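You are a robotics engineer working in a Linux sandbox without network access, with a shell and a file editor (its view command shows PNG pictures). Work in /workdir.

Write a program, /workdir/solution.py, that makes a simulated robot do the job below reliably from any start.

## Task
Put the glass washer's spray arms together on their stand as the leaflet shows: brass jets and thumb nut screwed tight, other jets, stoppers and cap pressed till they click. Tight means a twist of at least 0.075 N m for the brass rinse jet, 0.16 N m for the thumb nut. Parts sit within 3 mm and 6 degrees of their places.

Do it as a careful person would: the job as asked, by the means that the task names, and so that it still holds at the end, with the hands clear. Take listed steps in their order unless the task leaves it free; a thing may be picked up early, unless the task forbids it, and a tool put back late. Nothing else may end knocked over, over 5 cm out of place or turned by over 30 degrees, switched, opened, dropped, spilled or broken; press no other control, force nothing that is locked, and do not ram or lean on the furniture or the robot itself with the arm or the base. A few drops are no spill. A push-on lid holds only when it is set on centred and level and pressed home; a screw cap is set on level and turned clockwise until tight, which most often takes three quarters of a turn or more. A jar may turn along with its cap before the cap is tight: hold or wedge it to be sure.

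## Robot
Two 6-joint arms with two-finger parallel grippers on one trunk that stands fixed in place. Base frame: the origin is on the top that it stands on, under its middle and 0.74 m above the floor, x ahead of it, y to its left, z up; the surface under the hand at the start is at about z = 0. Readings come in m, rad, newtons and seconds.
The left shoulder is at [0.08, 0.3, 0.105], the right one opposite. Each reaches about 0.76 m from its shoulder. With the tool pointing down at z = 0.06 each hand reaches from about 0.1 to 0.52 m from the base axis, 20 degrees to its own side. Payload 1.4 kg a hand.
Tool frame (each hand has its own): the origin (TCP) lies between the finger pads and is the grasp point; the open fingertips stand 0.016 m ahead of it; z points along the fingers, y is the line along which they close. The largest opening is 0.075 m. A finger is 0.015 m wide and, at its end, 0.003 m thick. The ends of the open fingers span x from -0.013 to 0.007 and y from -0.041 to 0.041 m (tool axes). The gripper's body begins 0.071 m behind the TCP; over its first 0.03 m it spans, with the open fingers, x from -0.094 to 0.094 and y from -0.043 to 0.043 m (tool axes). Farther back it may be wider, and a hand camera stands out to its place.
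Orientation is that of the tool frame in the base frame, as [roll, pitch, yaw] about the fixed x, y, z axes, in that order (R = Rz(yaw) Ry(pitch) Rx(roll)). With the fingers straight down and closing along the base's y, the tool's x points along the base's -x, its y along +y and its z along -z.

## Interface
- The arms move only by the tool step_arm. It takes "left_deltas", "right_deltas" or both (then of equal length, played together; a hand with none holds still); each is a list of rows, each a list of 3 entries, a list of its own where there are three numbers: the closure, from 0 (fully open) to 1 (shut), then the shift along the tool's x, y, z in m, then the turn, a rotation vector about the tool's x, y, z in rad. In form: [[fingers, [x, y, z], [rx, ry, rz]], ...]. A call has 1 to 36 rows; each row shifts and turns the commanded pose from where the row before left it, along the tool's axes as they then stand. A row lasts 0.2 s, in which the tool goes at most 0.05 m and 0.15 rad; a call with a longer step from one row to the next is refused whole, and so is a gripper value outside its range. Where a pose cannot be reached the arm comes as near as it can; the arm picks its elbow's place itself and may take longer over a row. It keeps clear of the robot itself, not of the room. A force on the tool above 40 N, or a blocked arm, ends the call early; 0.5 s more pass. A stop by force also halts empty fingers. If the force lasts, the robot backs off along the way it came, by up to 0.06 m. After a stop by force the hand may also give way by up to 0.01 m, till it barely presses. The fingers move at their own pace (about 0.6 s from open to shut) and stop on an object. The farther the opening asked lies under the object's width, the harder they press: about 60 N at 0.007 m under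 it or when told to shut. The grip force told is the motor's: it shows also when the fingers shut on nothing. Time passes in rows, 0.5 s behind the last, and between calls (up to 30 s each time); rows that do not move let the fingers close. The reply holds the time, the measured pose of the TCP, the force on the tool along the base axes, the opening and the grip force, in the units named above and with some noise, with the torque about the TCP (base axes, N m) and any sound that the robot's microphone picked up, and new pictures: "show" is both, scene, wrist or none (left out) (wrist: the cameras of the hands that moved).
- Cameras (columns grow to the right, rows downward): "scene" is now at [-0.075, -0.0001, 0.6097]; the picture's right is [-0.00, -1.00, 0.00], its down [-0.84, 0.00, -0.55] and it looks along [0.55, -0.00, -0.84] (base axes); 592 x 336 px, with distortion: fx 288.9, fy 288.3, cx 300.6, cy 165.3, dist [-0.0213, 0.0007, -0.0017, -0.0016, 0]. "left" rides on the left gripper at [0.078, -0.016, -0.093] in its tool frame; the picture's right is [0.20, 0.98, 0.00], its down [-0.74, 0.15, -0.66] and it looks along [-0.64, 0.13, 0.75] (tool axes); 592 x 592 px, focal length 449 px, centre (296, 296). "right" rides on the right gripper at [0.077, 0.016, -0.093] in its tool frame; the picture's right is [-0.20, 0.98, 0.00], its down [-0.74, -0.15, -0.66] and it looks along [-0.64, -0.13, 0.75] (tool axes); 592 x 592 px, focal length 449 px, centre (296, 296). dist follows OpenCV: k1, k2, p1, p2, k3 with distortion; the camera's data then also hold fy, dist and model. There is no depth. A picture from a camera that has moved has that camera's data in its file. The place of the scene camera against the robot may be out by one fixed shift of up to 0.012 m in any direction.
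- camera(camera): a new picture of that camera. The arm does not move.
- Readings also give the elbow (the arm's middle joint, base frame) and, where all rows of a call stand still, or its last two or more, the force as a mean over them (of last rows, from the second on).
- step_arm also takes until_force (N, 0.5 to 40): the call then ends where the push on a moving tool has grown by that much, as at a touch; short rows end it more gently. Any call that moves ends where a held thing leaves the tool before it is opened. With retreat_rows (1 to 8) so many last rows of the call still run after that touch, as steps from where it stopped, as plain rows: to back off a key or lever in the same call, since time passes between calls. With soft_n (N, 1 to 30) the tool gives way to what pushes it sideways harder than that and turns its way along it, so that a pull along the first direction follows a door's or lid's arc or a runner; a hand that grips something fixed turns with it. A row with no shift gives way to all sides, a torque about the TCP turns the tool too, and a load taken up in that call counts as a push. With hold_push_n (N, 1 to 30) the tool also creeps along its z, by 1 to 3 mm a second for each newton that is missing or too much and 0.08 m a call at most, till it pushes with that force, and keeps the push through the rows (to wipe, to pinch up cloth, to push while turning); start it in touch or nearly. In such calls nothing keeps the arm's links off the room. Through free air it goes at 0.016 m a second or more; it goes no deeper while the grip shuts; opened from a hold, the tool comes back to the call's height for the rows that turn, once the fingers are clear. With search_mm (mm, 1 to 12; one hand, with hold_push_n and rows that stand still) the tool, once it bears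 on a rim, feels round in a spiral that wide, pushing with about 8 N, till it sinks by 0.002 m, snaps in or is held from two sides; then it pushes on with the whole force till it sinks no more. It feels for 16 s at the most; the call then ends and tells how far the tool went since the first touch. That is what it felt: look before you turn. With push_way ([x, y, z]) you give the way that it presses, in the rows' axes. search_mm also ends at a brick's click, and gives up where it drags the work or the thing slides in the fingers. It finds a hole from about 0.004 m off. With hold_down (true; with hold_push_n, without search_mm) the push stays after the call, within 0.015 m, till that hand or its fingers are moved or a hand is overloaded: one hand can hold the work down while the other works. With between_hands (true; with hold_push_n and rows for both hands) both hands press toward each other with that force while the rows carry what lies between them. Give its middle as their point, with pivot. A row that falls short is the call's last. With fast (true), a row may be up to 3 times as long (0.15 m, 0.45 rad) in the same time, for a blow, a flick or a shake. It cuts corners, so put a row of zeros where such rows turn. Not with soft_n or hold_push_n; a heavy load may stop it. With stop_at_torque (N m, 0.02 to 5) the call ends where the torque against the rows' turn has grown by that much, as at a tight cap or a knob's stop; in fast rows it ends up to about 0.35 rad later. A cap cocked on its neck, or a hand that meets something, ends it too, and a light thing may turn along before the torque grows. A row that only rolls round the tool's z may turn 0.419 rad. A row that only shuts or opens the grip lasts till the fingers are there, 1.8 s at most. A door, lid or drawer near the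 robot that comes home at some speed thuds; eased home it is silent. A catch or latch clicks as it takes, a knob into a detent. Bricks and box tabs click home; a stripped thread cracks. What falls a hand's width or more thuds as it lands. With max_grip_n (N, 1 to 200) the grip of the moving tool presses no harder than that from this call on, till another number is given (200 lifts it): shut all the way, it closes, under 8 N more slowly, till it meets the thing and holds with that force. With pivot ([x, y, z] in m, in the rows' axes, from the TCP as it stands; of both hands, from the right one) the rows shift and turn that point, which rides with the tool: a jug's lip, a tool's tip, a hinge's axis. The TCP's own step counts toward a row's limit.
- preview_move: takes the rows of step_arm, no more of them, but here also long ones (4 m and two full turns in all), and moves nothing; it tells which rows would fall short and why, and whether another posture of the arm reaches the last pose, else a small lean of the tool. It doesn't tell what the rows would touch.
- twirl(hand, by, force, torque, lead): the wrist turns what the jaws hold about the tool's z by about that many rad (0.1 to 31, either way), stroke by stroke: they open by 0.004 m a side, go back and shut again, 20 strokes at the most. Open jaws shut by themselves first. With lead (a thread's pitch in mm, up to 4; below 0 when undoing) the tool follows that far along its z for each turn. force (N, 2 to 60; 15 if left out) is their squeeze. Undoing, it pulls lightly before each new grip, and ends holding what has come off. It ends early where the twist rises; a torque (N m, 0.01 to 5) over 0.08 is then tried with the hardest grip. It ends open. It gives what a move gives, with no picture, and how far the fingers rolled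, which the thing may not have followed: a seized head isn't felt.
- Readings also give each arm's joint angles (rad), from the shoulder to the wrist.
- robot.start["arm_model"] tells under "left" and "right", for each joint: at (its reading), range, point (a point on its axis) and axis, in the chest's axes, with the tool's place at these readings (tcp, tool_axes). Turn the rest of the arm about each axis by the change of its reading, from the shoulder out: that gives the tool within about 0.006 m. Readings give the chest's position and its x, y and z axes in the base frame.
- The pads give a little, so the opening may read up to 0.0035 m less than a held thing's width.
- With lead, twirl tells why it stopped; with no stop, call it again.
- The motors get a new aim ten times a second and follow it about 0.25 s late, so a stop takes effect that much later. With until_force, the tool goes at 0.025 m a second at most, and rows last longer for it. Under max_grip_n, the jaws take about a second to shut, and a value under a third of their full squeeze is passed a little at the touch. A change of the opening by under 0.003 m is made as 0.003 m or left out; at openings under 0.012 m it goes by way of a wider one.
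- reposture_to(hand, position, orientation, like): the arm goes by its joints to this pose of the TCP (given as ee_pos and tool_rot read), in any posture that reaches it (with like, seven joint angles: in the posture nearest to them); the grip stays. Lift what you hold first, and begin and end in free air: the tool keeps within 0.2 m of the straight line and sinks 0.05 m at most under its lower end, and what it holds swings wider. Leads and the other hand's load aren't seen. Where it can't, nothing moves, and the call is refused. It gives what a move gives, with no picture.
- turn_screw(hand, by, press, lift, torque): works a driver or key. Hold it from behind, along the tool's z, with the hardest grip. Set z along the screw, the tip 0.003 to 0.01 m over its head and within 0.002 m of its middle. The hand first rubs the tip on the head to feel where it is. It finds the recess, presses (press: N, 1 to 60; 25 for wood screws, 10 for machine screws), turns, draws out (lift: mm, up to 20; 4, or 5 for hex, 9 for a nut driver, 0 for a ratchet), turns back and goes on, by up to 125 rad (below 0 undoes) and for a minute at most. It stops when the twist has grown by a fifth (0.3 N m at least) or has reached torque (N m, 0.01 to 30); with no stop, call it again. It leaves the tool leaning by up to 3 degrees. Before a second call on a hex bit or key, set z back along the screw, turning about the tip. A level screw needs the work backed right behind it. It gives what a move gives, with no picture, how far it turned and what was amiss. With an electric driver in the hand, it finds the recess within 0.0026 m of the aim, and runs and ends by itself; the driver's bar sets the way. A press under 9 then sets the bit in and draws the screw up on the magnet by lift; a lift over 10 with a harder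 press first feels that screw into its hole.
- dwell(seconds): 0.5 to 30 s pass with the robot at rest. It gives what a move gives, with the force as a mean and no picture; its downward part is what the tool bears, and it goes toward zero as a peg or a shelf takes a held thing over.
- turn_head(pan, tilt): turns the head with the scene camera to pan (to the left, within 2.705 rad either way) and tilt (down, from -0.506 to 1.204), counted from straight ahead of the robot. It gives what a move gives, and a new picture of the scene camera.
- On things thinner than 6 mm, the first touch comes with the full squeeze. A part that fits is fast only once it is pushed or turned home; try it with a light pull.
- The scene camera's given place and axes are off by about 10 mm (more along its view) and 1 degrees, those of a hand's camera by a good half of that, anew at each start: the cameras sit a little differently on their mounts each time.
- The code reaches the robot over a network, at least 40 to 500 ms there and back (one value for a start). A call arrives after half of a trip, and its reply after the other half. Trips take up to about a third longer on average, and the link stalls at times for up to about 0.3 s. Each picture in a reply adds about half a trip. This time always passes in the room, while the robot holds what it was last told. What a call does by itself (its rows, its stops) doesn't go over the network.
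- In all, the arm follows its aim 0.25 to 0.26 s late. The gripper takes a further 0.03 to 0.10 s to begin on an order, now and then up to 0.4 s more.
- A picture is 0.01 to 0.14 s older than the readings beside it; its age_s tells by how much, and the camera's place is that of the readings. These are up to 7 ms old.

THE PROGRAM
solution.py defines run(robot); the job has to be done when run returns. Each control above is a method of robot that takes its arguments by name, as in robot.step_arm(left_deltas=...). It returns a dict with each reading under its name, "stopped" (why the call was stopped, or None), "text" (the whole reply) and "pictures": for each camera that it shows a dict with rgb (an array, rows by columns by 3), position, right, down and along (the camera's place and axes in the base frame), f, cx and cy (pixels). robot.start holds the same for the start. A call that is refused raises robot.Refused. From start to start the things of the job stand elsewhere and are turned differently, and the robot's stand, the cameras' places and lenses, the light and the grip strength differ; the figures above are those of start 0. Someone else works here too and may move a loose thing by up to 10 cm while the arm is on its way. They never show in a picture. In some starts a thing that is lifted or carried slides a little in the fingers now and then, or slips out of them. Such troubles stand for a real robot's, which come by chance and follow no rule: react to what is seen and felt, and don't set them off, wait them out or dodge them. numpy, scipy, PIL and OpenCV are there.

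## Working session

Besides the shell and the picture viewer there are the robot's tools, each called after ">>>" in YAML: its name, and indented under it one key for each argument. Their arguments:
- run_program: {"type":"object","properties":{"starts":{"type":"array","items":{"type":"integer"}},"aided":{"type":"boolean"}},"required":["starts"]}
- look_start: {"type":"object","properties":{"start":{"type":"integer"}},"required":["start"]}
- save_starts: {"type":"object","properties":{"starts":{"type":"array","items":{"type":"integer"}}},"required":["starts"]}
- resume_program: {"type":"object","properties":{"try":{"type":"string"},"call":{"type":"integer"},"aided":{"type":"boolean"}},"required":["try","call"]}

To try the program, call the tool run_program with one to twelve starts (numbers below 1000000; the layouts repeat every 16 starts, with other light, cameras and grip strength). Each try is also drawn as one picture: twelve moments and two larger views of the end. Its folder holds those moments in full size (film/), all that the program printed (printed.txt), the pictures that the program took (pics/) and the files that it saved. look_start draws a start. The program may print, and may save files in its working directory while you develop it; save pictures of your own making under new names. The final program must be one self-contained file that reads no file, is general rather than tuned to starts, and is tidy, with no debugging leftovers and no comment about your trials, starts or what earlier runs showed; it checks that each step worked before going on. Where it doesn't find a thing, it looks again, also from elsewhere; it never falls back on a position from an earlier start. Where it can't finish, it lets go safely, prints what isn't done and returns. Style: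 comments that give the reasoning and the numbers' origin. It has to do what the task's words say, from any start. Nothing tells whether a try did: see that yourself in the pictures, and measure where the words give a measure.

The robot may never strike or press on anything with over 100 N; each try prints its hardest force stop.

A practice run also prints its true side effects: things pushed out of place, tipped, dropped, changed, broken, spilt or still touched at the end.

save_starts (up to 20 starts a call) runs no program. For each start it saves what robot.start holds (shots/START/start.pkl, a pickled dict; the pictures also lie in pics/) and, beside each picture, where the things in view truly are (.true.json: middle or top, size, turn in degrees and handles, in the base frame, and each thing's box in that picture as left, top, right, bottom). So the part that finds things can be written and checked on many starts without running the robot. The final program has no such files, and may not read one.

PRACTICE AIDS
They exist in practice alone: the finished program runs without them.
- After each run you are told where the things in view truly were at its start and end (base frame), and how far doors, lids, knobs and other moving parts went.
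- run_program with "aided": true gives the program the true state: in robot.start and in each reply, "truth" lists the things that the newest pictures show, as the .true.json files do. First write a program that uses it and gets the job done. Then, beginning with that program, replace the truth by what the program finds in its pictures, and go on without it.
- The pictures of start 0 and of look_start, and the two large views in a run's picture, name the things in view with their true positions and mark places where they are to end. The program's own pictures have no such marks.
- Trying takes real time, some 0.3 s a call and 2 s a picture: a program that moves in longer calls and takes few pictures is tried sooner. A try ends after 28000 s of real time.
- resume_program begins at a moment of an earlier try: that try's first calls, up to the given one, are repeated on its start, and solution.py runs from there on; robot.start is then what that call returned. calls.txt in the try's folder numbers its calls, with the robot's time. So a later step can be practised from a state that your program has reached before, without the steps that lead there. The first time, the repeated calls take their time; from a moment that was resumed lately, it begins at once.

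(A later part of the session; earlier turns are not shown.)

View /workdir/tmp/m1.png

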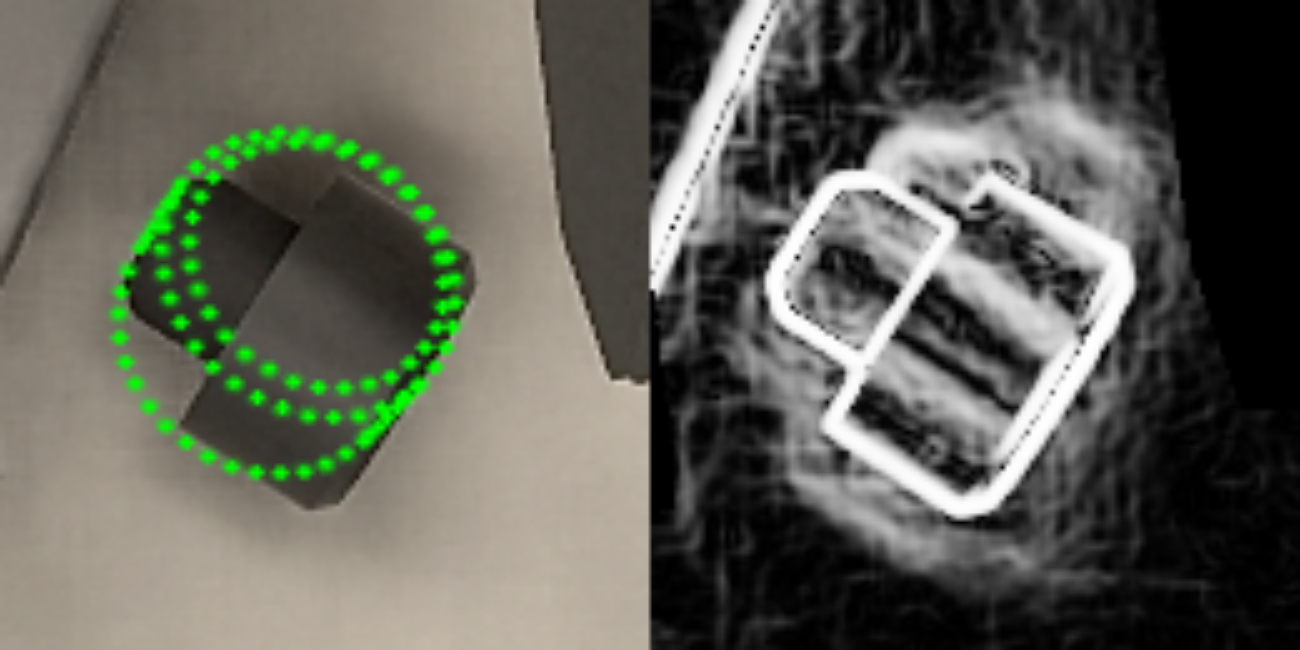

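```bash
cd /workdir; ls; wc -l src/*; cat build.sh; cat dev/exp.py | head -30
```

```text
__pycache__
build.sh
dev
pics
runs
shots
solution.py
src
start0
tmp
   248 src/10_geometry.py
   127 src/20_things.py
   195 src/30_vision.py
    67 src/40_chain.py
   272 src/50_arm.py
   386 src/60_world.py
   170 src/70_hands.py
   159 src/75_plan.py
   379 src/80_job.py
  2003 total
#!/bin/sh
# ./build.sh: lib.py only; ./build.sh dev: solution.py = sections + dev/tail.py + dev/exp.py; ./build.sh final: sections only
cd /workdir; cat src/*.py > dev/lib.py
[ "$1" = final ] && cp dev/lib.py solution.py
[ "$1" = dev ] && cat dev/lib.py dev/tail.py dev/exp.py > solution.py
python3 -m py_compile dev/lib.py solution.py
def experiment(robot):
    import re
    global ROBOT
    start=robot.start;fresh=Job(robot)
    for arm in fresh.arms:
        high=arm.angles-[0,.3,0,0,0,0];arm.follow(np.vstack([np.linspace(arm.angles,high,8),np.linspace(high,PARKED,30)]),.04)
    job=load('/workdir/runs/027_start3/ck_188_stopper.pkl');w=job.world;P=job.planner;P.failures=[]
    for t in w.loose(): w.forget(t)
    ROBOT=Body([tube(60,0,400)]+[tube(40,0,140,at=(60,y,0)) for y in (300,-300)],10*MM);out=[]
    for name,kind,x,y,tilt,yaw in [('a',STOPPER,139,-322,90,180),('b',STOPPER,153,-293,180,0),('c',NUT,161,-289,23,180),('d',STOPPER,114,-338,180,0),('e',STOPPER,139,-322,180,0)]:
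        R=rot(yaw*DEG*UP)@rot(tilt*DEG*EY);p=np.array([x,y,0])*MM;p[2]=-((kind.corners-kind.middle)@R[2]).min();t=Thing(kind,frame(R,p-R@kind.middle))
        for arm,real in zip(job.arms,fresh.arms):
            cost=P.taking(arm,t);le,gr,G=holds(kind);real.opening=kind.width+ROOM;real.play_rows([real.row()]);res=[]
            idx=np.argwhere(np.isfinite(cost)&(gr==kind.grips[0])[:,None])
            for g,s in idx[np.argsort(cost[tuple(idx.T)])][:110]:
                M=t.pose@G[g,s];inward=unit((np.array([.06,-.3,0])-M[:3,3])*[1,1,0])
                qs=arm.angles_for(np.array([raised(M,.03),raised(M,.015),M]+[frame(M[:3,:3],M[:3,3]+inward*d*MM) for d in (3,6,9,12)]))
                if np.isnan(qs).any(): continue
                way=arm.chain.tool(np.vstack([np.linspace(real.command,qs[0],9),qs[1:]]));S=inv(way[:-1])@way[1:]
                text=robot.preview_move(**{arm.hand+'_deltas':[real.row(s) for s in S]})['text'];m=re.search(r'\(row (\d+): ([^;]*)',text)
                row=int(m.group(1)) if m else 15;res.append((row,cost[g,s],le[g],s,qs[2],m and m.group(2)));out.append((name,arm.hand,way,text))
            say(name,arm.hand,len(idx),np.bincount([r[0] for r in res],minlength=16)[6:],set(r[5] for r in res))
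            for r in [r for r in res if r[0]>10][:7]: say('   margin',(r[0]-11)*3,'cost %.1f lean %d spin %d'%(r[1],r[2]/DEG,r[3]*15),r[4])
    pickle.dump(out,open('probe.pkl','wb'))
```

```bash
cd /workdir; cat src/10_geometry.py src/20_things.py src/30_vision.py
```

```text
"""Puts the glass washer's spray arms together on their stand."""
import contextlib
import functools
import itertools

import cv2
import numpy as np
from numpy.linalg import inv, norm
from scipy.linalg import block_diag
from scipy.spatial import ConvexHull, cKDTree
from scipy.spatial.transform import Rotation

cv2.setNumThreads(1)
MM, DEG = 1e-3, np.pi / 180
EX, EY, UP = np.eye(3)


# ---------------------------------------------------------------- poses and shapes

def rot(vector):
    """Rotation matrix of a rotation vector, or of many."""
    vector = np.asarray(vector, float)
    return Rotation.from_rotvec(vector.reshape(-1, 3)).as_matrix().reshape(vector.shape + (3,))


def turn_of(R):
    """Rotation vector of a rotation matrix, or of many."""
    return Rotation.from_matrix(R.reshape(-1, 3, 3)).as_rotvec().reshape(R.shape[:-1])


def frame(R=np.eye(3), p=(0, 0, 0)):
    M = np.zeros(np.broadcast_shapes(np.shape(R)[:-2], np.shape(p)[:-1]) + (4, 4))
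    M[..., :3, :3], M[..., :3, 3], M[..., 3, 3] = R, p, 1
    return M


def apply(M, points):
    return points @ np.swapaxes(M[..., :3, :3], -1, -2) + (M[..., None, :3, 3] if M.ndim > 2 else M[:3, 3])


def nudge(M, step):
    """The pose shifted by step[:3] and turned about its own origin by step[3:], in the outer axes."""
    step = np.asarray(step, float)
    return frame(rot(step[..., 3:]) @ M[..., :3, :3], M[..., :3, 3] + step[..., :3])


def offset(A, B):
    """The step for which nudge(B, step) is A."""
    turn = turn_of(A[..., :3, :3] @ np.swapaxes(B[..., :3, :3], -1, -2))
    return np.concatenate([A[..., :3, 3] - B[..., :3, 3], turn], -1)


def raised(M, height):
    return frame(M[..., :3, :3], M[..., :3, 3] + np.multiply.outer(height, UP))


def level(M):
    """The pose set flat on the table."""
    return frame(rot(np.arctan2(M[1, 0], M[0, 0]) * UP), M[:3, 3] * [1, 1, 0])


def unit(v):
    return v / np.maximum(norm(v, axis=-1, keepdims=True), 1e-12)


def heading(angle):
    return np.stack([np.cos(angle), np.sin(angle), np.zeros_like(angle)], -1)


def lever(arm):
    """Turns a small shift and turn about one point into those about a point `arm` away from it."""
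    L = np.eye(6)
    L[:3, 3:] = np.cross(arm, np.eye(3))
    return L


def spread(shift, turn):
    """Covariance of a pose from standard deviations in mm and degrees (one number or three each)."""
    return np.diag(np.r_[np.broadcast_to(shift, 3) * MM, np.broadcast_to(turn, 3) * DEG] ** 2)


def along(starts, spans, step):
    """Points every `step` along straight pieces, and the direction at each."""
    counts = np.maximum(1, np.round(norm(spans, axis=1) / step)).astype(int)
    piece = np.repeat(np.arange(len(counts)), counts)
    share = (np.arange(len(piece)) - (np.cumsum(counts) - counts)[piece] + .5) / counts[piece]
    return starts[piece] + share[:, None] * spans[piece], unit(spans)[piece]


class Lathe:
    """A turned shape: its closed (radius, height) profile in mm, going out, up and in again.

    The circles at the corners listed in `smooth` show in a picture only as part of the silhouette.
    """

    def __init__(self, profile, at=(0, 0, 0), smooth=()):
        self.profile, self.at, self.smooth = np.array(profile, float) * MM, np.array(at, float) * MM, smooth
        self.spans = np.roll(self.profile, -1, 0) - self.profile
        self.normals = unit(self.spans[:, ::-1] * [1, -1])
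        self.off_axis = 2 * self.profile[:, 0] + self.spans[:, 0] > 0
        ring = heading(np.arange(12) * 30 * DEG)
        self.corners = np.vstack([r * ring + z * UP for r, z in self.profile]) + self.at

    def edges(self, eye, step):
        eye = eye - self.at
        points, ways = [], []
        for i, (r, z) in enumerate(self.profile):
            if r > 0:
                out = heading(np.linspace(0, 2 * np.pi, max(10, int(2 * np.pi * r / step)), endpoint=False))
                a, b = (nr * (out @ eye - r) + nz * (eye[2] - z) > 0 for nr, nz in self.normals[[i - 1, i]])
                out = out[a ^ b if i in self.smooth else a | b]
                points.append(r * out + z * UP)
                ways.append(out[:, [1, 0, 2]] * [-1, 1, 0])
            nr, nz = self.normals[i]
            grazing = (r - nz / nr * (eye[2] - z)) / max(np.hypot(*eye[:2]), 1e-9) if nr > .05 else 1
            if abs(grazing) < 1:
                p, d = along(self.profile[[i]], self.spans[[i]], step)
                for out in heading(np.arctan2(eye[1], eye[0]) + np.arccos(grazing) * np.array([1, -1])):
                    points.append(p @ [out, UP])
                    ways.append(d @ [out, UP])
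        return np.vstack(points) + self.at, np.vstack(ways)

    def hides(self, points, rays):
        """Whether each ray meets one of the cones that make up the surface."""
        o, v = (points - self.at).T[:, :, None], rays.T[:, :, None]
        (r, z), (dr, dz) = self.profile[self.off_axis].T, self.spans[self.off_axis].T
        dz = np.where(np.abs(dz) < 1e-6, 1e-6, dz)
        r0, rv = r + dr / dz * (o[2] - z), dr / dz * v[2]
        a, b = v[0] ** 2 + v[1] ** 2 - rv ** 2, o[0] * v[0] + o[1] * v[1] - r0 * rv
        disc = b * b - a * (o[0] ** 2 + o[1] ** 2 - r0 ** 2)
        t = (np.sqrt(np.maximum(disc, 0)) * [[[1]], [[-1]]] - b) / a
        share = (o[2] + t * v[2] - z) / dz
        return ((disc > 0) & (t > .6 * MM) & (share >= 0) & (share <= 1)).any((0, 2))

    def dots(self, step):
        return np.vstack([r * heading(np.linspace(0, 2 * np.pi, int(7 * r / step) + 2)[1:]) + z * UP
                          for r, z in along(self.profile, self.spans, step / 2)[0]]) + self.at


class Block:
    """The convex hull of corners given in mm. Of a plain one only the silhouette shows."""

    def __init__(self, corners, plain=False):
        hull = ConvexHull(np.array(corners, float) * MM)
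        planes, self.corners = hull.equations, hull.points[hull.vertices]
        ribs = np.array([(*np.delete(face, k), i, j) for i, face in enumerate(hull.simplices)
                         for k, j in enumerate(hull.neighbors[i]) if j > i and planes[i, :3] @ planes[j, :3] < .9999])
        self.starts = hull.points[ribs[:, 0]]
        self.spans = hull.points[ribs[:, 1]] - self.starts
        self.sides = planes[ribs[:, 2:]]
        self.smooth = plain | (self.sides[:, :, :3].prod(1).sum(1) > .8)
        self.planes, self.faces = np.unique(planes.round(6), axis=0), hull.points[hull.simplices]

    def edges(self, eye, step):
        a, b = (self.sides @ np.r_[eye, 1] > 0).T
        shown = np.where(self.smooth, a ^ b, a | b)
        return along(self.starts[shown], self.spans[shown], step)

    def hides(self, points, rays):
        rate = rays @ self.planes[:, :3].T + 1e-12
        t = -(points @ self.planes[:, :3].T + self.planes[:, 3] + .1 * MM) / rate
        return np.where(rate > 0, t, np.inf).min(1) > np.maximum(np.where(rate < 0, t, -np.inf).max(1), 0)

    def dots(self, step):
        a, b, c = self.faces.transpose(1, 0, 2)
        faces = np.repeat(self.faces, (norm(np.cross(b - a, c - a), axis=1) / step ** 2 / 3).astype(int), 0)
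        inner = np.einsum('nk,nki->ni', np.random.default_rng(0).dirichlet([1, 1, 1], len(faces)), faces)
        return np.vstack([self.corners, along(self.starts, self.spans, step)[0], inner])


class Wire:
    """A line through points given in mm."""

    def __init__(self, corners):
        self.corners = np.array(corners, float) * MM

    def edges(self, eye, step):
        return along(self.corners[:-1], np.diff(self.corners, axis=0), step)

    def hides(self, points, rays):
        return np.zeros(len(points), bool)

    def dots(self, step):
        return self.edges(None, step)[0]


def box(xs, ys, zs, plain=False):
    return Block(list(itertools.product(xs, ys, zs)), plain)


def tube(radius, low, high, bore=0, at=(0, 0, 0)):
    return Lathe([(bore, low), (radius, low), (radius, high), (bore, high)], at)


class Body:
    """Several shapes as one. `dots` are points about `step` apart on its surface, `few_dots` some of them."""

    ribs = 0  # by how much the true outline waves about that of the shapes

    def __init__(self, shapes, step=3.5 * MM):
        self.shapes, self.corners = shapes, np.vstack([shape.corners for shape in shapes])
        self.middles = np.array([shape.corners.mean(0) for shape in shapes])
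        self.radii = np.array([norm(shape.corners - m, axis=1).max() for shape, m in zip(shapes, self.middles)])
        self.middle = (self.corners.min(0) + self.corners.max(0)) / 2
        self.radius = norm(self.corners - self.middle, axis=1).max()
        self.long = bool(self.radius > .05)
        dots = np.vstack([shape.dots(step) for shape in shapes])
        self.dots, self.few_dots = (dots[np.unique((dots / cell).round(), axis=0, return_index=True)[1]]
                                    for cell in (step, 9 * MM))

    def hides(self, points, eye):
        rays, hidden = unit(eye - points), np.zeros(len(points), bool)
        apart = self.middles[:, None] - points
        near = (apart ** 2).sum(2) - np.maximum((apart * rays).sum(2), 0) ** 2 < self.radii[:, None] ** 2
        for shape, some in zip(self.shapes, near):
            if some.any():
                hidden[some] |= shape.hides(points[some], rays[some])
        return hidden

    def outline(self, eye, step):
        """Points on the edges that can be seen from `eye`, and the edge's direction at each."""
        points, ways = map(np.vstack, zip(*(shape.edges(eye, step) for shape in self.shapes)))
        seen = ~self.hides(points, eye)
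        return points[seen], ways[seen]


class Thing:
    """A body at a pose. `score` is how well it fitted in the closest picture so far, at `scale` pixels a metre."""

    def __init__(self, kind, pose):
        self.kind, self.pose, self.score, self.scale = kind, pose, 0, 0

    @property
    def middle(self):
        return apply(self.pose, self.kind.middle)

    @property
    def dots(self):
        return apply(self.pose, self.kind.dots)

    def correct(self, change):
        self.pose = nudge(self.pose, change)

    def hides(self, points, eye):
        back = inv(self.pose)
        return self.kind.hides(apply(back, points), apply(back, eye))


# ---------------------------------------------------------------- the things, in mm as measured in close pictures

class Part(Body):
    """A kind of part. Its origin is the middle of its underside and z is its axis.

    width is what the fingers span and grips are the heights on the axis where the pads may take it. hue is
    the logarithm of red and of blue over green, and shade the range of the logarithm of its brightness over
    the table's. A shiny part takes on the hue of what it stands on. weight is in newtons, from the arm's sag.
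    A two-way part is the same upside down.
    """

    def __init__(self, name, shapes, width, grips, hue=(0, 0), shade=(-3, 1), shiny=False, weight=0, two_way=False):
        super().__init__(shapes)
        self.two_way = two_way
        self.name, self.width, self.grips = name, width * MM, np.array(grips) * MM
        self.hue, self.hue_range, self.shade, self.weight = np.array(hue), .65 if shiny else .28, shade, weight
        self.height = self.corners[:, 2].max()
        self.hull = box(*zip(self.corners.min(0) / MM, self.corners.max(0) / MM))


def collar(radius, height):
    """A piece that goes on the spindle, with its chamfered bore."""
    return Lathe([(8.3, 0), (radius, 0), (radius, height), (8.3, height), (7.45, height - .85), (7.45, .85)],
                 smooth=(0, 3))


def spray_arm(hub, length, width, rounding, bevel, top, nipple, nipples):
    """The shapes of an arm along x; length and width are halves, nipple is (radius, top)."""
    plan = [(15, width)] + [(length - rounding * (1 - np.sin(a)), width - rounding * (1 - np.cos(a)))
                            for a in np.arange(4) * 30 * DEG]
    levels = (bevel, 3), (0, 3 + bevel), (0, top - bevel), (bevel, top)
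    r, z = nipple
    shapes = [collar(*hub)]
    for end in 1, -1:
        shapes.append(Block([(end * (x - inset), side * (y - inset), level)
                             for x, y in plan for side in (1, -1) for inset, level in levels], plain=True))
        shapes += [Lathe([(0, top), (r, top), (r, z - 1.4), (r - 1.4, z), (r / 2, z), (0, z)], (end * x, 0, 0), (1, 2))
                   for x in nipples]
    return shapes


def fork(across, outer, inner, seat, top, at):
    """The two tapered ears of one of the stand's forks, `at` from the spindle; they part along x or along y."""
    ear = (inner, seat), (outer, seat), (outer, top), (outer - 1, top), (inner, top - 5)
    return [Block([((side * u, at + d) if across == 'x' else (at + d, side * u)) + (z,)
                   for u, z in ear for d in (-4.6, 4.6)], plain=True) for side in (1, -1)]


def stand_shapes():
    """The low forks lie on x and the tall ones on y."""
    shapes = [box((-145, 145), (-28, 28), (0, 8)),
              Lathe([(0, 8), (15.5, 8), (15.5, 26.4), (7, 26.4), (7, 122.2), (5.5, 123.7), (3.9, 123.7), (3.9, 147),
                     (2.9, 148), (0, 148)])]
    for end in 1, -1:
        low, tall = end * 92.2 + np.array([-4.6, 4.6]), end * 85.3 + np.array([-4.6, 4.6])
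        shapes += [box((-27, 27), (end * 28, end * 135), (0, 8)), box(low, (-20.2, 20.2), (8, 38.3), True),
                   box((-7.5, 7.5), tall, (8, 91.9), True), box((-13.2, 13.2), tall, (91.9, 96.8), True)]
        shapes += fork('y', 20.2, 16, 38.3, 49.6, end * 92.2) + fork('x', 13.2, 9, 96.8, 107.6, end * 85.3)
    return shapes


def arm_board_shapes():
    """Four pegs, and two cradles for each arm."""
    shapes = [tube(4.9, 8, 13.4, at=(x, -95.3, 0)) for x in (101, 25, -40, -105)]
    for x, (y, half) in itertools.product((-88.5, 88.5), ((80.5, 19.2), (-10, 12.4))):
        shapes.append(box((x - 3.4, x + 3.4), (y - half, y + half), (8, 19.7), True))
        shapes += [box((x - 3.4, x + 3.4), (y + side * half, y + side * (half - 2.6)), (19.7, 25), True)
                   for side in (1, -1)]
    return shapes


def rounded(half_x, half_y, radius, z):
    turn = np.arange(4) * 30 * DEG
    quarter = np.c_[half_x - radius * (1 - np.cos(turn)), half_y - radius * (1 - np.sin(turn)), np.full(4, z)]
    half = np.vstack([quarter, quarter[::-1] * [-1, 1, 1]])
    return np.vstack([half, half * [-1, -1, 1], half[:1]])


JET_SHAPES = [Lathe([(0, 9), (5.2, 9), (5.2, 0), (9, 0), (9, 13.6), (1.9, 16.8), (0, 16.8)])]
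BLUE_JET = Part('blue jet', JET_SHAPES, 18, (7.5, 9.5), (-.4, .52))
ORANGE_JET = Part('orange jet', JET_SHAPES, 18, (7.5, 9.5), (.6, -.57))
CAP = Part('red cap', [Lathe([(0, 9), (4.5, 9), (4.5, 0), (9, 0), (9, 12.5), (6.25, 14.8), (0, 16)], smooth=(5,))],
           18, (7.5, 9.5), (1, -.08))
STOPPER = Part('stopper', [Lathe([(0, 0), (4.5, 0), (5.9, 1.4), (5.9, 9), (11, 9), (11, 20), (9.5, 21.5), (0, 21.5)],
                                 smooth=(2,))], 22, (13.5, 16.5, 18), shade=(-4, -.7))
BRASS_JET = Part('brass jet', [Block([9.8 * heading(a) + z * UP for a in np.arange(6) * 60 * DEG for z in (0, 10.9)]),
                               Lathe([(0, 10.9), (7.7, 10.9), (7.7, 14), (4, 18), (1, 18), (1, 14), (0, 14)],
                                     smooth=(2,)),
                               Lathe([(0, 0), (4.5, 0), (4.5, .1), (0, .1)])], 17, (7.5, 9), (.2, -.55))
RING = Part('ring', [collar(16, 8.8)], 32, (7, 8.5, 10), shade=(-.7, 1), two_way=True)
SLEEVE = Part('sleeve', [collar(13.55, 22)], 27, (8, 11, 14), shiny=True, weight=.5, two_way=True)
NUT = Part('thumb nut', [Lathe([(5.2, 0), (16.4, 0), (16.4, 14), (5.2, 14), (4.2, 13), (4.2, 1)], smooth=(0, 3))],
           33, (7.5, 9.5), shiny=True, weight=.5, two_way=True)
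NUT.ribs = .5 * MM
# The turns of each thread, the twist asked for (N m), and a squeeze (N) at which the pads slip at about twice that.
THREADS = {BRASS_JET: (3, .075, 25), NUT: (6, .16, 35)}
WASH_NIPPLES, RINSE_NIPPLES, END_HOLE = (52.3, 78.5, 104.7), (58.5, 114.1), 130.6
WASH_ARM = Part('wash arm', spray_arm((21, 25.4), 145.3, 15, 13.7, 1, 17.6, (4.9, 26.9), WASH_NIPPLES)
                + [Wire(6.7 * heading(np.arange(19) * 20 * DEG) + [x, 0, 17.6]) for x in (END_HOLE, -END_HOLE)],
                42, (12, 17, 21), weight=1.4)
RINSE_ARM = Part('rinse arm', spray_arm((16.9, 18.6), 128.4, 7.6, 3, 2.2, 16.8, (3.95, 24.8), RINSE_NIPPLES),
                 34, (9, 12, 15), weight=1.2)
STAND, SPINDLE_SHOULDER, SPINDLE_TOP = Body(stand_shapes()), 123.7, 148
BOARD_HALF, FOOT_HALVES, BOARD_TOP = np.array([.15, .13]), np.array([[.145, .028], [.027, .135]]), 8 * MM
BOARD = box((-150, 150), (-130, 130), (0, 8), True)
ARM_FIXTURES = Body(arm_board_shapes())
JET_FIXTURES = Body([tube(10.4, 8, 18.5, 6.7, (-104.8, y, 0)) for y in (30.2, 90.4)])
ARM_BOARD, JET_BOARD = (Body([BOARD] + fixtures.shapes, 20 * MM) for fixtures in (ARM_FIXTURES, JET_FIXTURES))
TUB = Body([Block(np.vstack([rounded(145, 110, 15, 85), rounded(130, 97, 15, 0)]))], 10 * MM)
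LEAFLET = Body([Block([(x + d, y, z) for x, z in ((0, 1), (136, 270)) for y in (-211, 211) for d in (0, 1)]),
                Wire([(4, -200, 10), (4, 200, 10)])], 12 * MM)

# A finger in the tool's axes, with y counted from its pad. It is flat towards +x and flares out towards -x.
FINGER = [[(x, y, z) for xs, thick, z in levels for x in xs for y in (0, thick)] for levels in (
    (((-4, 7), 2.8, 16), ((-30, 7), 7.6, -11)), (((-30, 7), 7.6, -11), ((-62, 7), 22, -45)),
    (((-90, 7), 24, -45), ((-90, 7), 24, -67)))]
FINGERS = [Body([Block(np.array(piece) * [1, side, 1]) for piece in FINGER], 20 * MM) for side in (1, -1)]
FINGER_BACK = [(7, 0, 16), (-3.96, 0, 16), (-16.57, .11, 2.42), (-51.83, 2.49, -36)]
FINGER_SIDE = [(7, 0, 16), (7, 2.8, 16), (7, 7.58, -11.16), (7, 23.28, -49)]
RAIL = Body([box((-89, 7), (-44, 44), (-86, -58))], 20 * MM)
MOTOR = Block([31 * heading(a) + [-44, 0, z] for a in np.arange(8) * 45 * DEG for z in (-86, -205)])
WRIST = Block([45 * heading(a) + [-44, 0, z] for a in np.arange(8) * 45 * DEG for z in (-135, -275)])
# Where the robot won't take its own hands, as preview_move tells: about the head's post and each arm's foot and plate.
ROBOT = Body([tube(60, 0, 400)] + [shape for y in (300, -300) for shape in (
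    tube(64, 0, 151, at=(60, y, 0)), box((30, 107), (y - 112, y + 112), (0, 52)))], 10 * MM)


# ---------------------------------------------------------------- finding a body in a picture

def sample(image, uv):
    """The image at sub-pixel places; zero outside it."""
    flat = uv.reshape(-1, 2).astype(np.float32)
    padded = np.vstack([flat, np.zeros((-len(flat) % 1024 + 1024, 2), np.float32)]).reshape(-1, 1024, 2)
    values = cv2.remap(image, padded, None, cv2.INTER_LINEAR).reshape((-1,) + image.shape[2:])
    return values[:len(flat)].reshape(uv.shape[:-1] + image.shape[2:])


def edge_weight(contrast):
    """0 to 1. Grain and soft shadows change the brightness by under 3 % a pixel, true edges by over 10 %."""
    return contrast ** 2 / (contrast ** 2 + .045 ** 2)


def agreement(field, normals):
    """From 1 where the edge field runs as the normals say to -1 where it crosses them."""
    u, v = np.moveaxis(normals, -1, 0)
    return field[..., 0] * (u * u - v * v) + field[..., 1] * 2 * u * v


def camera_pose(picture):
    axes = np.array([picture['right'], picture['down'], picture['along']]).T
    return frame(rot(turn_of(axes)), picture['position'])


class Fit:
    """Where a body was found.

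    info and pull are the normal equations of the edges alone about `pose`. `score` is the share of the edges
    that showed where they should, and `all_round` that share among those running in the worst direction: a
    part mistaken for a piece of some straight edge has a good score but is poor all round.
    """

    def __init__(self, pose, info=np.zeros((6, 6)), pull=np.zeros(6), score=0, all_round=0):
        self.pose, self.info, self.pull, self.score, self.all_round = pose, info, pull, score, all_round


class View:
    """One picture, its camera's pose, and which of its pixels are free of the hand."""

    def __init__(self, picture):
        self.rgb, self.f, self.pose = picture['rgb'], picture['f'], camera_pose(picture)
        self.centre = np.array([picture['cx'], picture['cy']]) - .5
        if 'dist' in picture:
            lens = [np.array([[self.f, 0, self.centre[0]], [0, fy, self.centre[1]], [0, 0, 1]])
                    for fy in (picture['fy'], self.f)]
            self.rgb = cv2.undistort(self.rgb, lens[0], np.array(picture['dist'], float), None, lens[1])
        self.smooth = cv2.GaussianBlur(self.rgb.astype(np.float32), (0, 0), .8)
        self.free = np.pad(np.ones(np.subtract(self.rgb.shape[:2], 6), np.float32), 3)
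        self.fields = {}

    @property
    def eye(self):
        return self.pose[:3, 3]

    def project(self, points):
        local = (points - self.eye) @ self.pose[:3, :3]
        return self.centre + self.f * local[..., :2] / np.maximum(local[..., 2:], MM)

    def scale(self, points):
        """Pixels per metre at these points."""
        return self.f / np.maximum((points - self.eye) @ self.pose[:3, 2], MM)

    def ground(self, uv, height):
        """Where the rays of these pixels come down to a height; rays that don't end far away."""
        rays = np.concatenate([(uv - self.centre) / self.f, np.ones_like(uv[..., :1])], -1) @ self.pose[:3, :3].T
        return self.eye + rays * ((height - self.eye[2]) / np.minimum(rays[..., 2], -1e-3))[..., None]

    def shows(self, points):
        return sample(self.free, self.project(points)) > .99

    def colours(self):
        """Hue and shade of each pixel, as Part gives them. White is the brightest of what is nearly grey."""
        logs = np.log(self.smooth + 3)
        grey = logs[self.free > 0][::17]
        grey = grey[np.ptp(grey, axis=1) <= max(.35, np.percentile(np.ptp(grey, axis=1), 10))]
        logs = logs - np.median(grey[grey[:, 1] >= np.percentile(grey[:, 1], 75)], 0)
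        return logs @ np.array([[1, 0, 0], [-1, -1, 1], [0, 1, 0]], np.float32)

    def silhouette(self, things, grow=0):
        mask = np.zeros(self.free.shape, np.uint8)
        for thing in things:
            for shape in thing.kind.shapes:
                corners = apply(thing.pose, shape.corners)
                corners = self.project(corners[(corners - self.eye) @ self.pose[:3, 2] > 10 * MM])
                if len(corners):
                    cv2.fillConvexPoly(mask, cv2.convexHull(corners.round().astype(np.int32)), 1)
        return cv2.dilate(mask, np.ones((2 * grow + 1,) * 2, np.uint8)) > 0

    def field(self, blur):
        """The direction of the edges as (cos, sin) of twice their normal's angle, scaled by their weight."""
        if blur not in self.fields:
            if blur:
                self.fields[blur] = cv2.GaussianBlur(self.field(0), (0, 0), blur) * np.hypot(1, blur / 1.5)
            else:
                gx, gy = (cv2.Sobel(self.smooth, cv2.CV_32F, *d) / 8 for d in ((1, 0), (0, 1)))
                double = np.dstack([(gx * gx - gy * gy).sum(2), (2 * gx * gy).sum(2)])
                power = norm(double, axis=2) + 1e-6
                weight = edge_weight(np.sqrt(power) / (self.smooth.mean(2) + 25))
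                self.fields[0] = double * (weight * self.free / power)[..., None]
        return self.fields[blur]

    def edges(self, body, M, gap, others):
        """Points about `gap` pixels apart on the edges that neither the hand nor other things hide."""
        step = gap * norm(apply(M, body.middle) - self.eye) / self.f
        points, ways = body.outline(apply(inv(M), self.eye), step)
        placed = apply(M, points)
        seen = self.shows(placed)
        for other in others:
            seen[seen] = ~other.hides(placed[seen], self.eye)
        return points[seen], ways[seen]

    def draw(self, points, ways, M):
        """Where a body's edge points lie in the room and in the picture, and their normals in the picture."""
        placed = apply(M, points)
        uv = self.project(placed)
        return placed, uv, unit(self.project(apply(M, points + ways * 1e-4)) - uv)[..., ::-1] * [-1, 1]

    def seek(self, uv, normals, reach):
        """How many pixels along each normal the nearest clear edge lies, and that edge's weight."""
        steps = np.arange(-reach - 2, reach + 2.1, .5)
        line = uv[:, None] + steps[:, None] * normals[:, None]
        side = (normals[:, ::-1] * [1.5, -1.5])[:, None]
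        profile = sum(sample(self.smooth, line + k * side) for k in (-1, 0, 1)) / 3
        slope = norm(profile[:, 2:] - profile[:, :-2], axis=2)
        before, here, after = slope[:, :-2], slope[:, 1:-1], slope[:, 2:]
        free = cv2.erode(sample(self.free, line), np.ones((1, 7), np.uint8))[:, 2:-2] > .99
        contrast = here / (profile.mean(2)[:, 2:-2] + 25)
        weight = edge_weight(contrast) * ((here >= before) & (here > after) & free)
        place = steps[2:-2] + .25 * np.clip((before - after) / np.minimum(before - 2 * here + after, -1e-9), -1, 1)
        best = np.arange(len(uv)), (weight * contrast ** .25 * np.exp(-(steps[2:-2] / reach) ** 2)).argmax(1)
        found = sample(self.field(0), uv + place[best][:, None] * normals)
        return place[best], weight[best] * np.clip(agreement(unit(found), normals), 0, 1) ** 2

    def rates(self, points, normals, M):
        """Pixels that each point moves along its normal per shift and turn of the body."""
        local = (points - self.eye) @ self.pose[:3, :3]
        g = np.c_[normals, -(normals * local[:, :2]).sum(1) / local[:, 2]] * self.f / local[:, 2:]
        g = g @ self.pose[:3, :3].T
        return np.c_[g, np.cross(points - M[:3, 3], g)]

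    def fit(self, body, M, doubt, prior=None, reaches=(5, 3, 2, 2), gap=4, others=()):
        """Draws the body from M onto the picture's edges; it is expected at `prior` with covariance `doubt`."""
        prior, hold = M if prior is None else prior, inv(doubt)
        for reach in reaches:
            points, uv, normals = self.draw(*self.edges(body, M, gap, others), M)
            if len(points) < 8:
                return Fit(M)
            miss, weight = self.seek(uv, normals, reach)
            J, astray, step = self.rates(points, normals, M), offset(M, prior), np.zeros(6)
            for width in reach / np.arange(1, 5):
                # Neighbouring points share their errors, so a long outline counts as no more than 60 of them.
                w = weight / (1 + ((miss - J @ step) / width) ** 2) ** 2 * min(1, 60 / len(points))
                info = J.T @ (J * w[:, None])
                step = np.linalg.solve(info + hold, J.T @ (w * miss) - hold @ astray)
            M, miss = nudge(M, step), miss - J @ step
        shown = weight ** (.5 if body.ribs else 1) * np.exp(-.5 * (miss / np.hypot(1, body.ribs * self.scale(points))) ** 2)
        facing = (normals @ heading(np.arange(8) * np.pi / 8)[:, :2].T) ** 4
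        return Fit(M, info, J.T @ (w * miss), shown.sum() / (len(shown) + 4), (shown @ facing / (facing.sum(0) + 2)).min())

    def strays(self, thing):
        """The length of the edges inside a thing's outline that it doesn't explain, over that of its own."""
        own = self.draw(*self.edges(thing.kind, thing.pose, 1.5, ()), thing.pose)[1]
        inside = np.argwhere(self.silhouette([thing]))[::3, ::-1]
        if not len(own) or not len(inside):
            return 1
        inside = inside[cKDTree(own).query(inside)[0] > 2.5 + 2 * thing.kind.ribs * self.scale(thing.middle)]
        return (norm(self.field(0)[inside[:, 1], inside[:, 0]], axis=1) ** 3).sum() / (1.5 * len(own))

    def match(self, points, ways, poses, blur):
        """A quick measure of how many of these edge points lie on the picture's edges, for many poses."""
        _, uv, normals = self.draw(points, ways, poses)
        return agreement(sample(self.field(blur), uv), normals).sum(-1)

    def find(self, body, prior, doubt, gap=4, others=()):
        """Like fit, for any doubt: random poses are first bred towards the edges, from blurred to sharp."""
        points, ways = self.edges(body, prior, gap, others)
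        if len(points) < 8:
            return Fit(prior)
        points, ways = points[::1 + len(points) // 120], ways[::1 + len(points) // 120]
        J = self.rates(*self.draw(points, ways, prior)[::2], prior)
        mean, cover, hold, rng = np.zeros(6), doubt, inv(doubt), np.random.default_rng(0)
        for _ in range(5):
            blur = np.sqrt(((J @ cover) * J).sum(1).mean()) / 3
            if blur < .8:
                break
            steps = rng.multivariate_normal(mean, 1.5 * cover, int(np.clip(200 * blur, 200, 1500)), method='eigh')
            merit = self.match(points, ways, nudge(prior, steps), min(round(blur), 6))
            best = steps[np.argsort(((steps @ hold) * steps).sum(1) / 10 - merit)[:len(steps) // 100 + 10]]
            mean, cover = best[:6].mean(0), np.cov(best.T) + .02 * cover
        return self.fit(body, nudge(prior, mean), doubt, prior, gap=gap, others=others)
```

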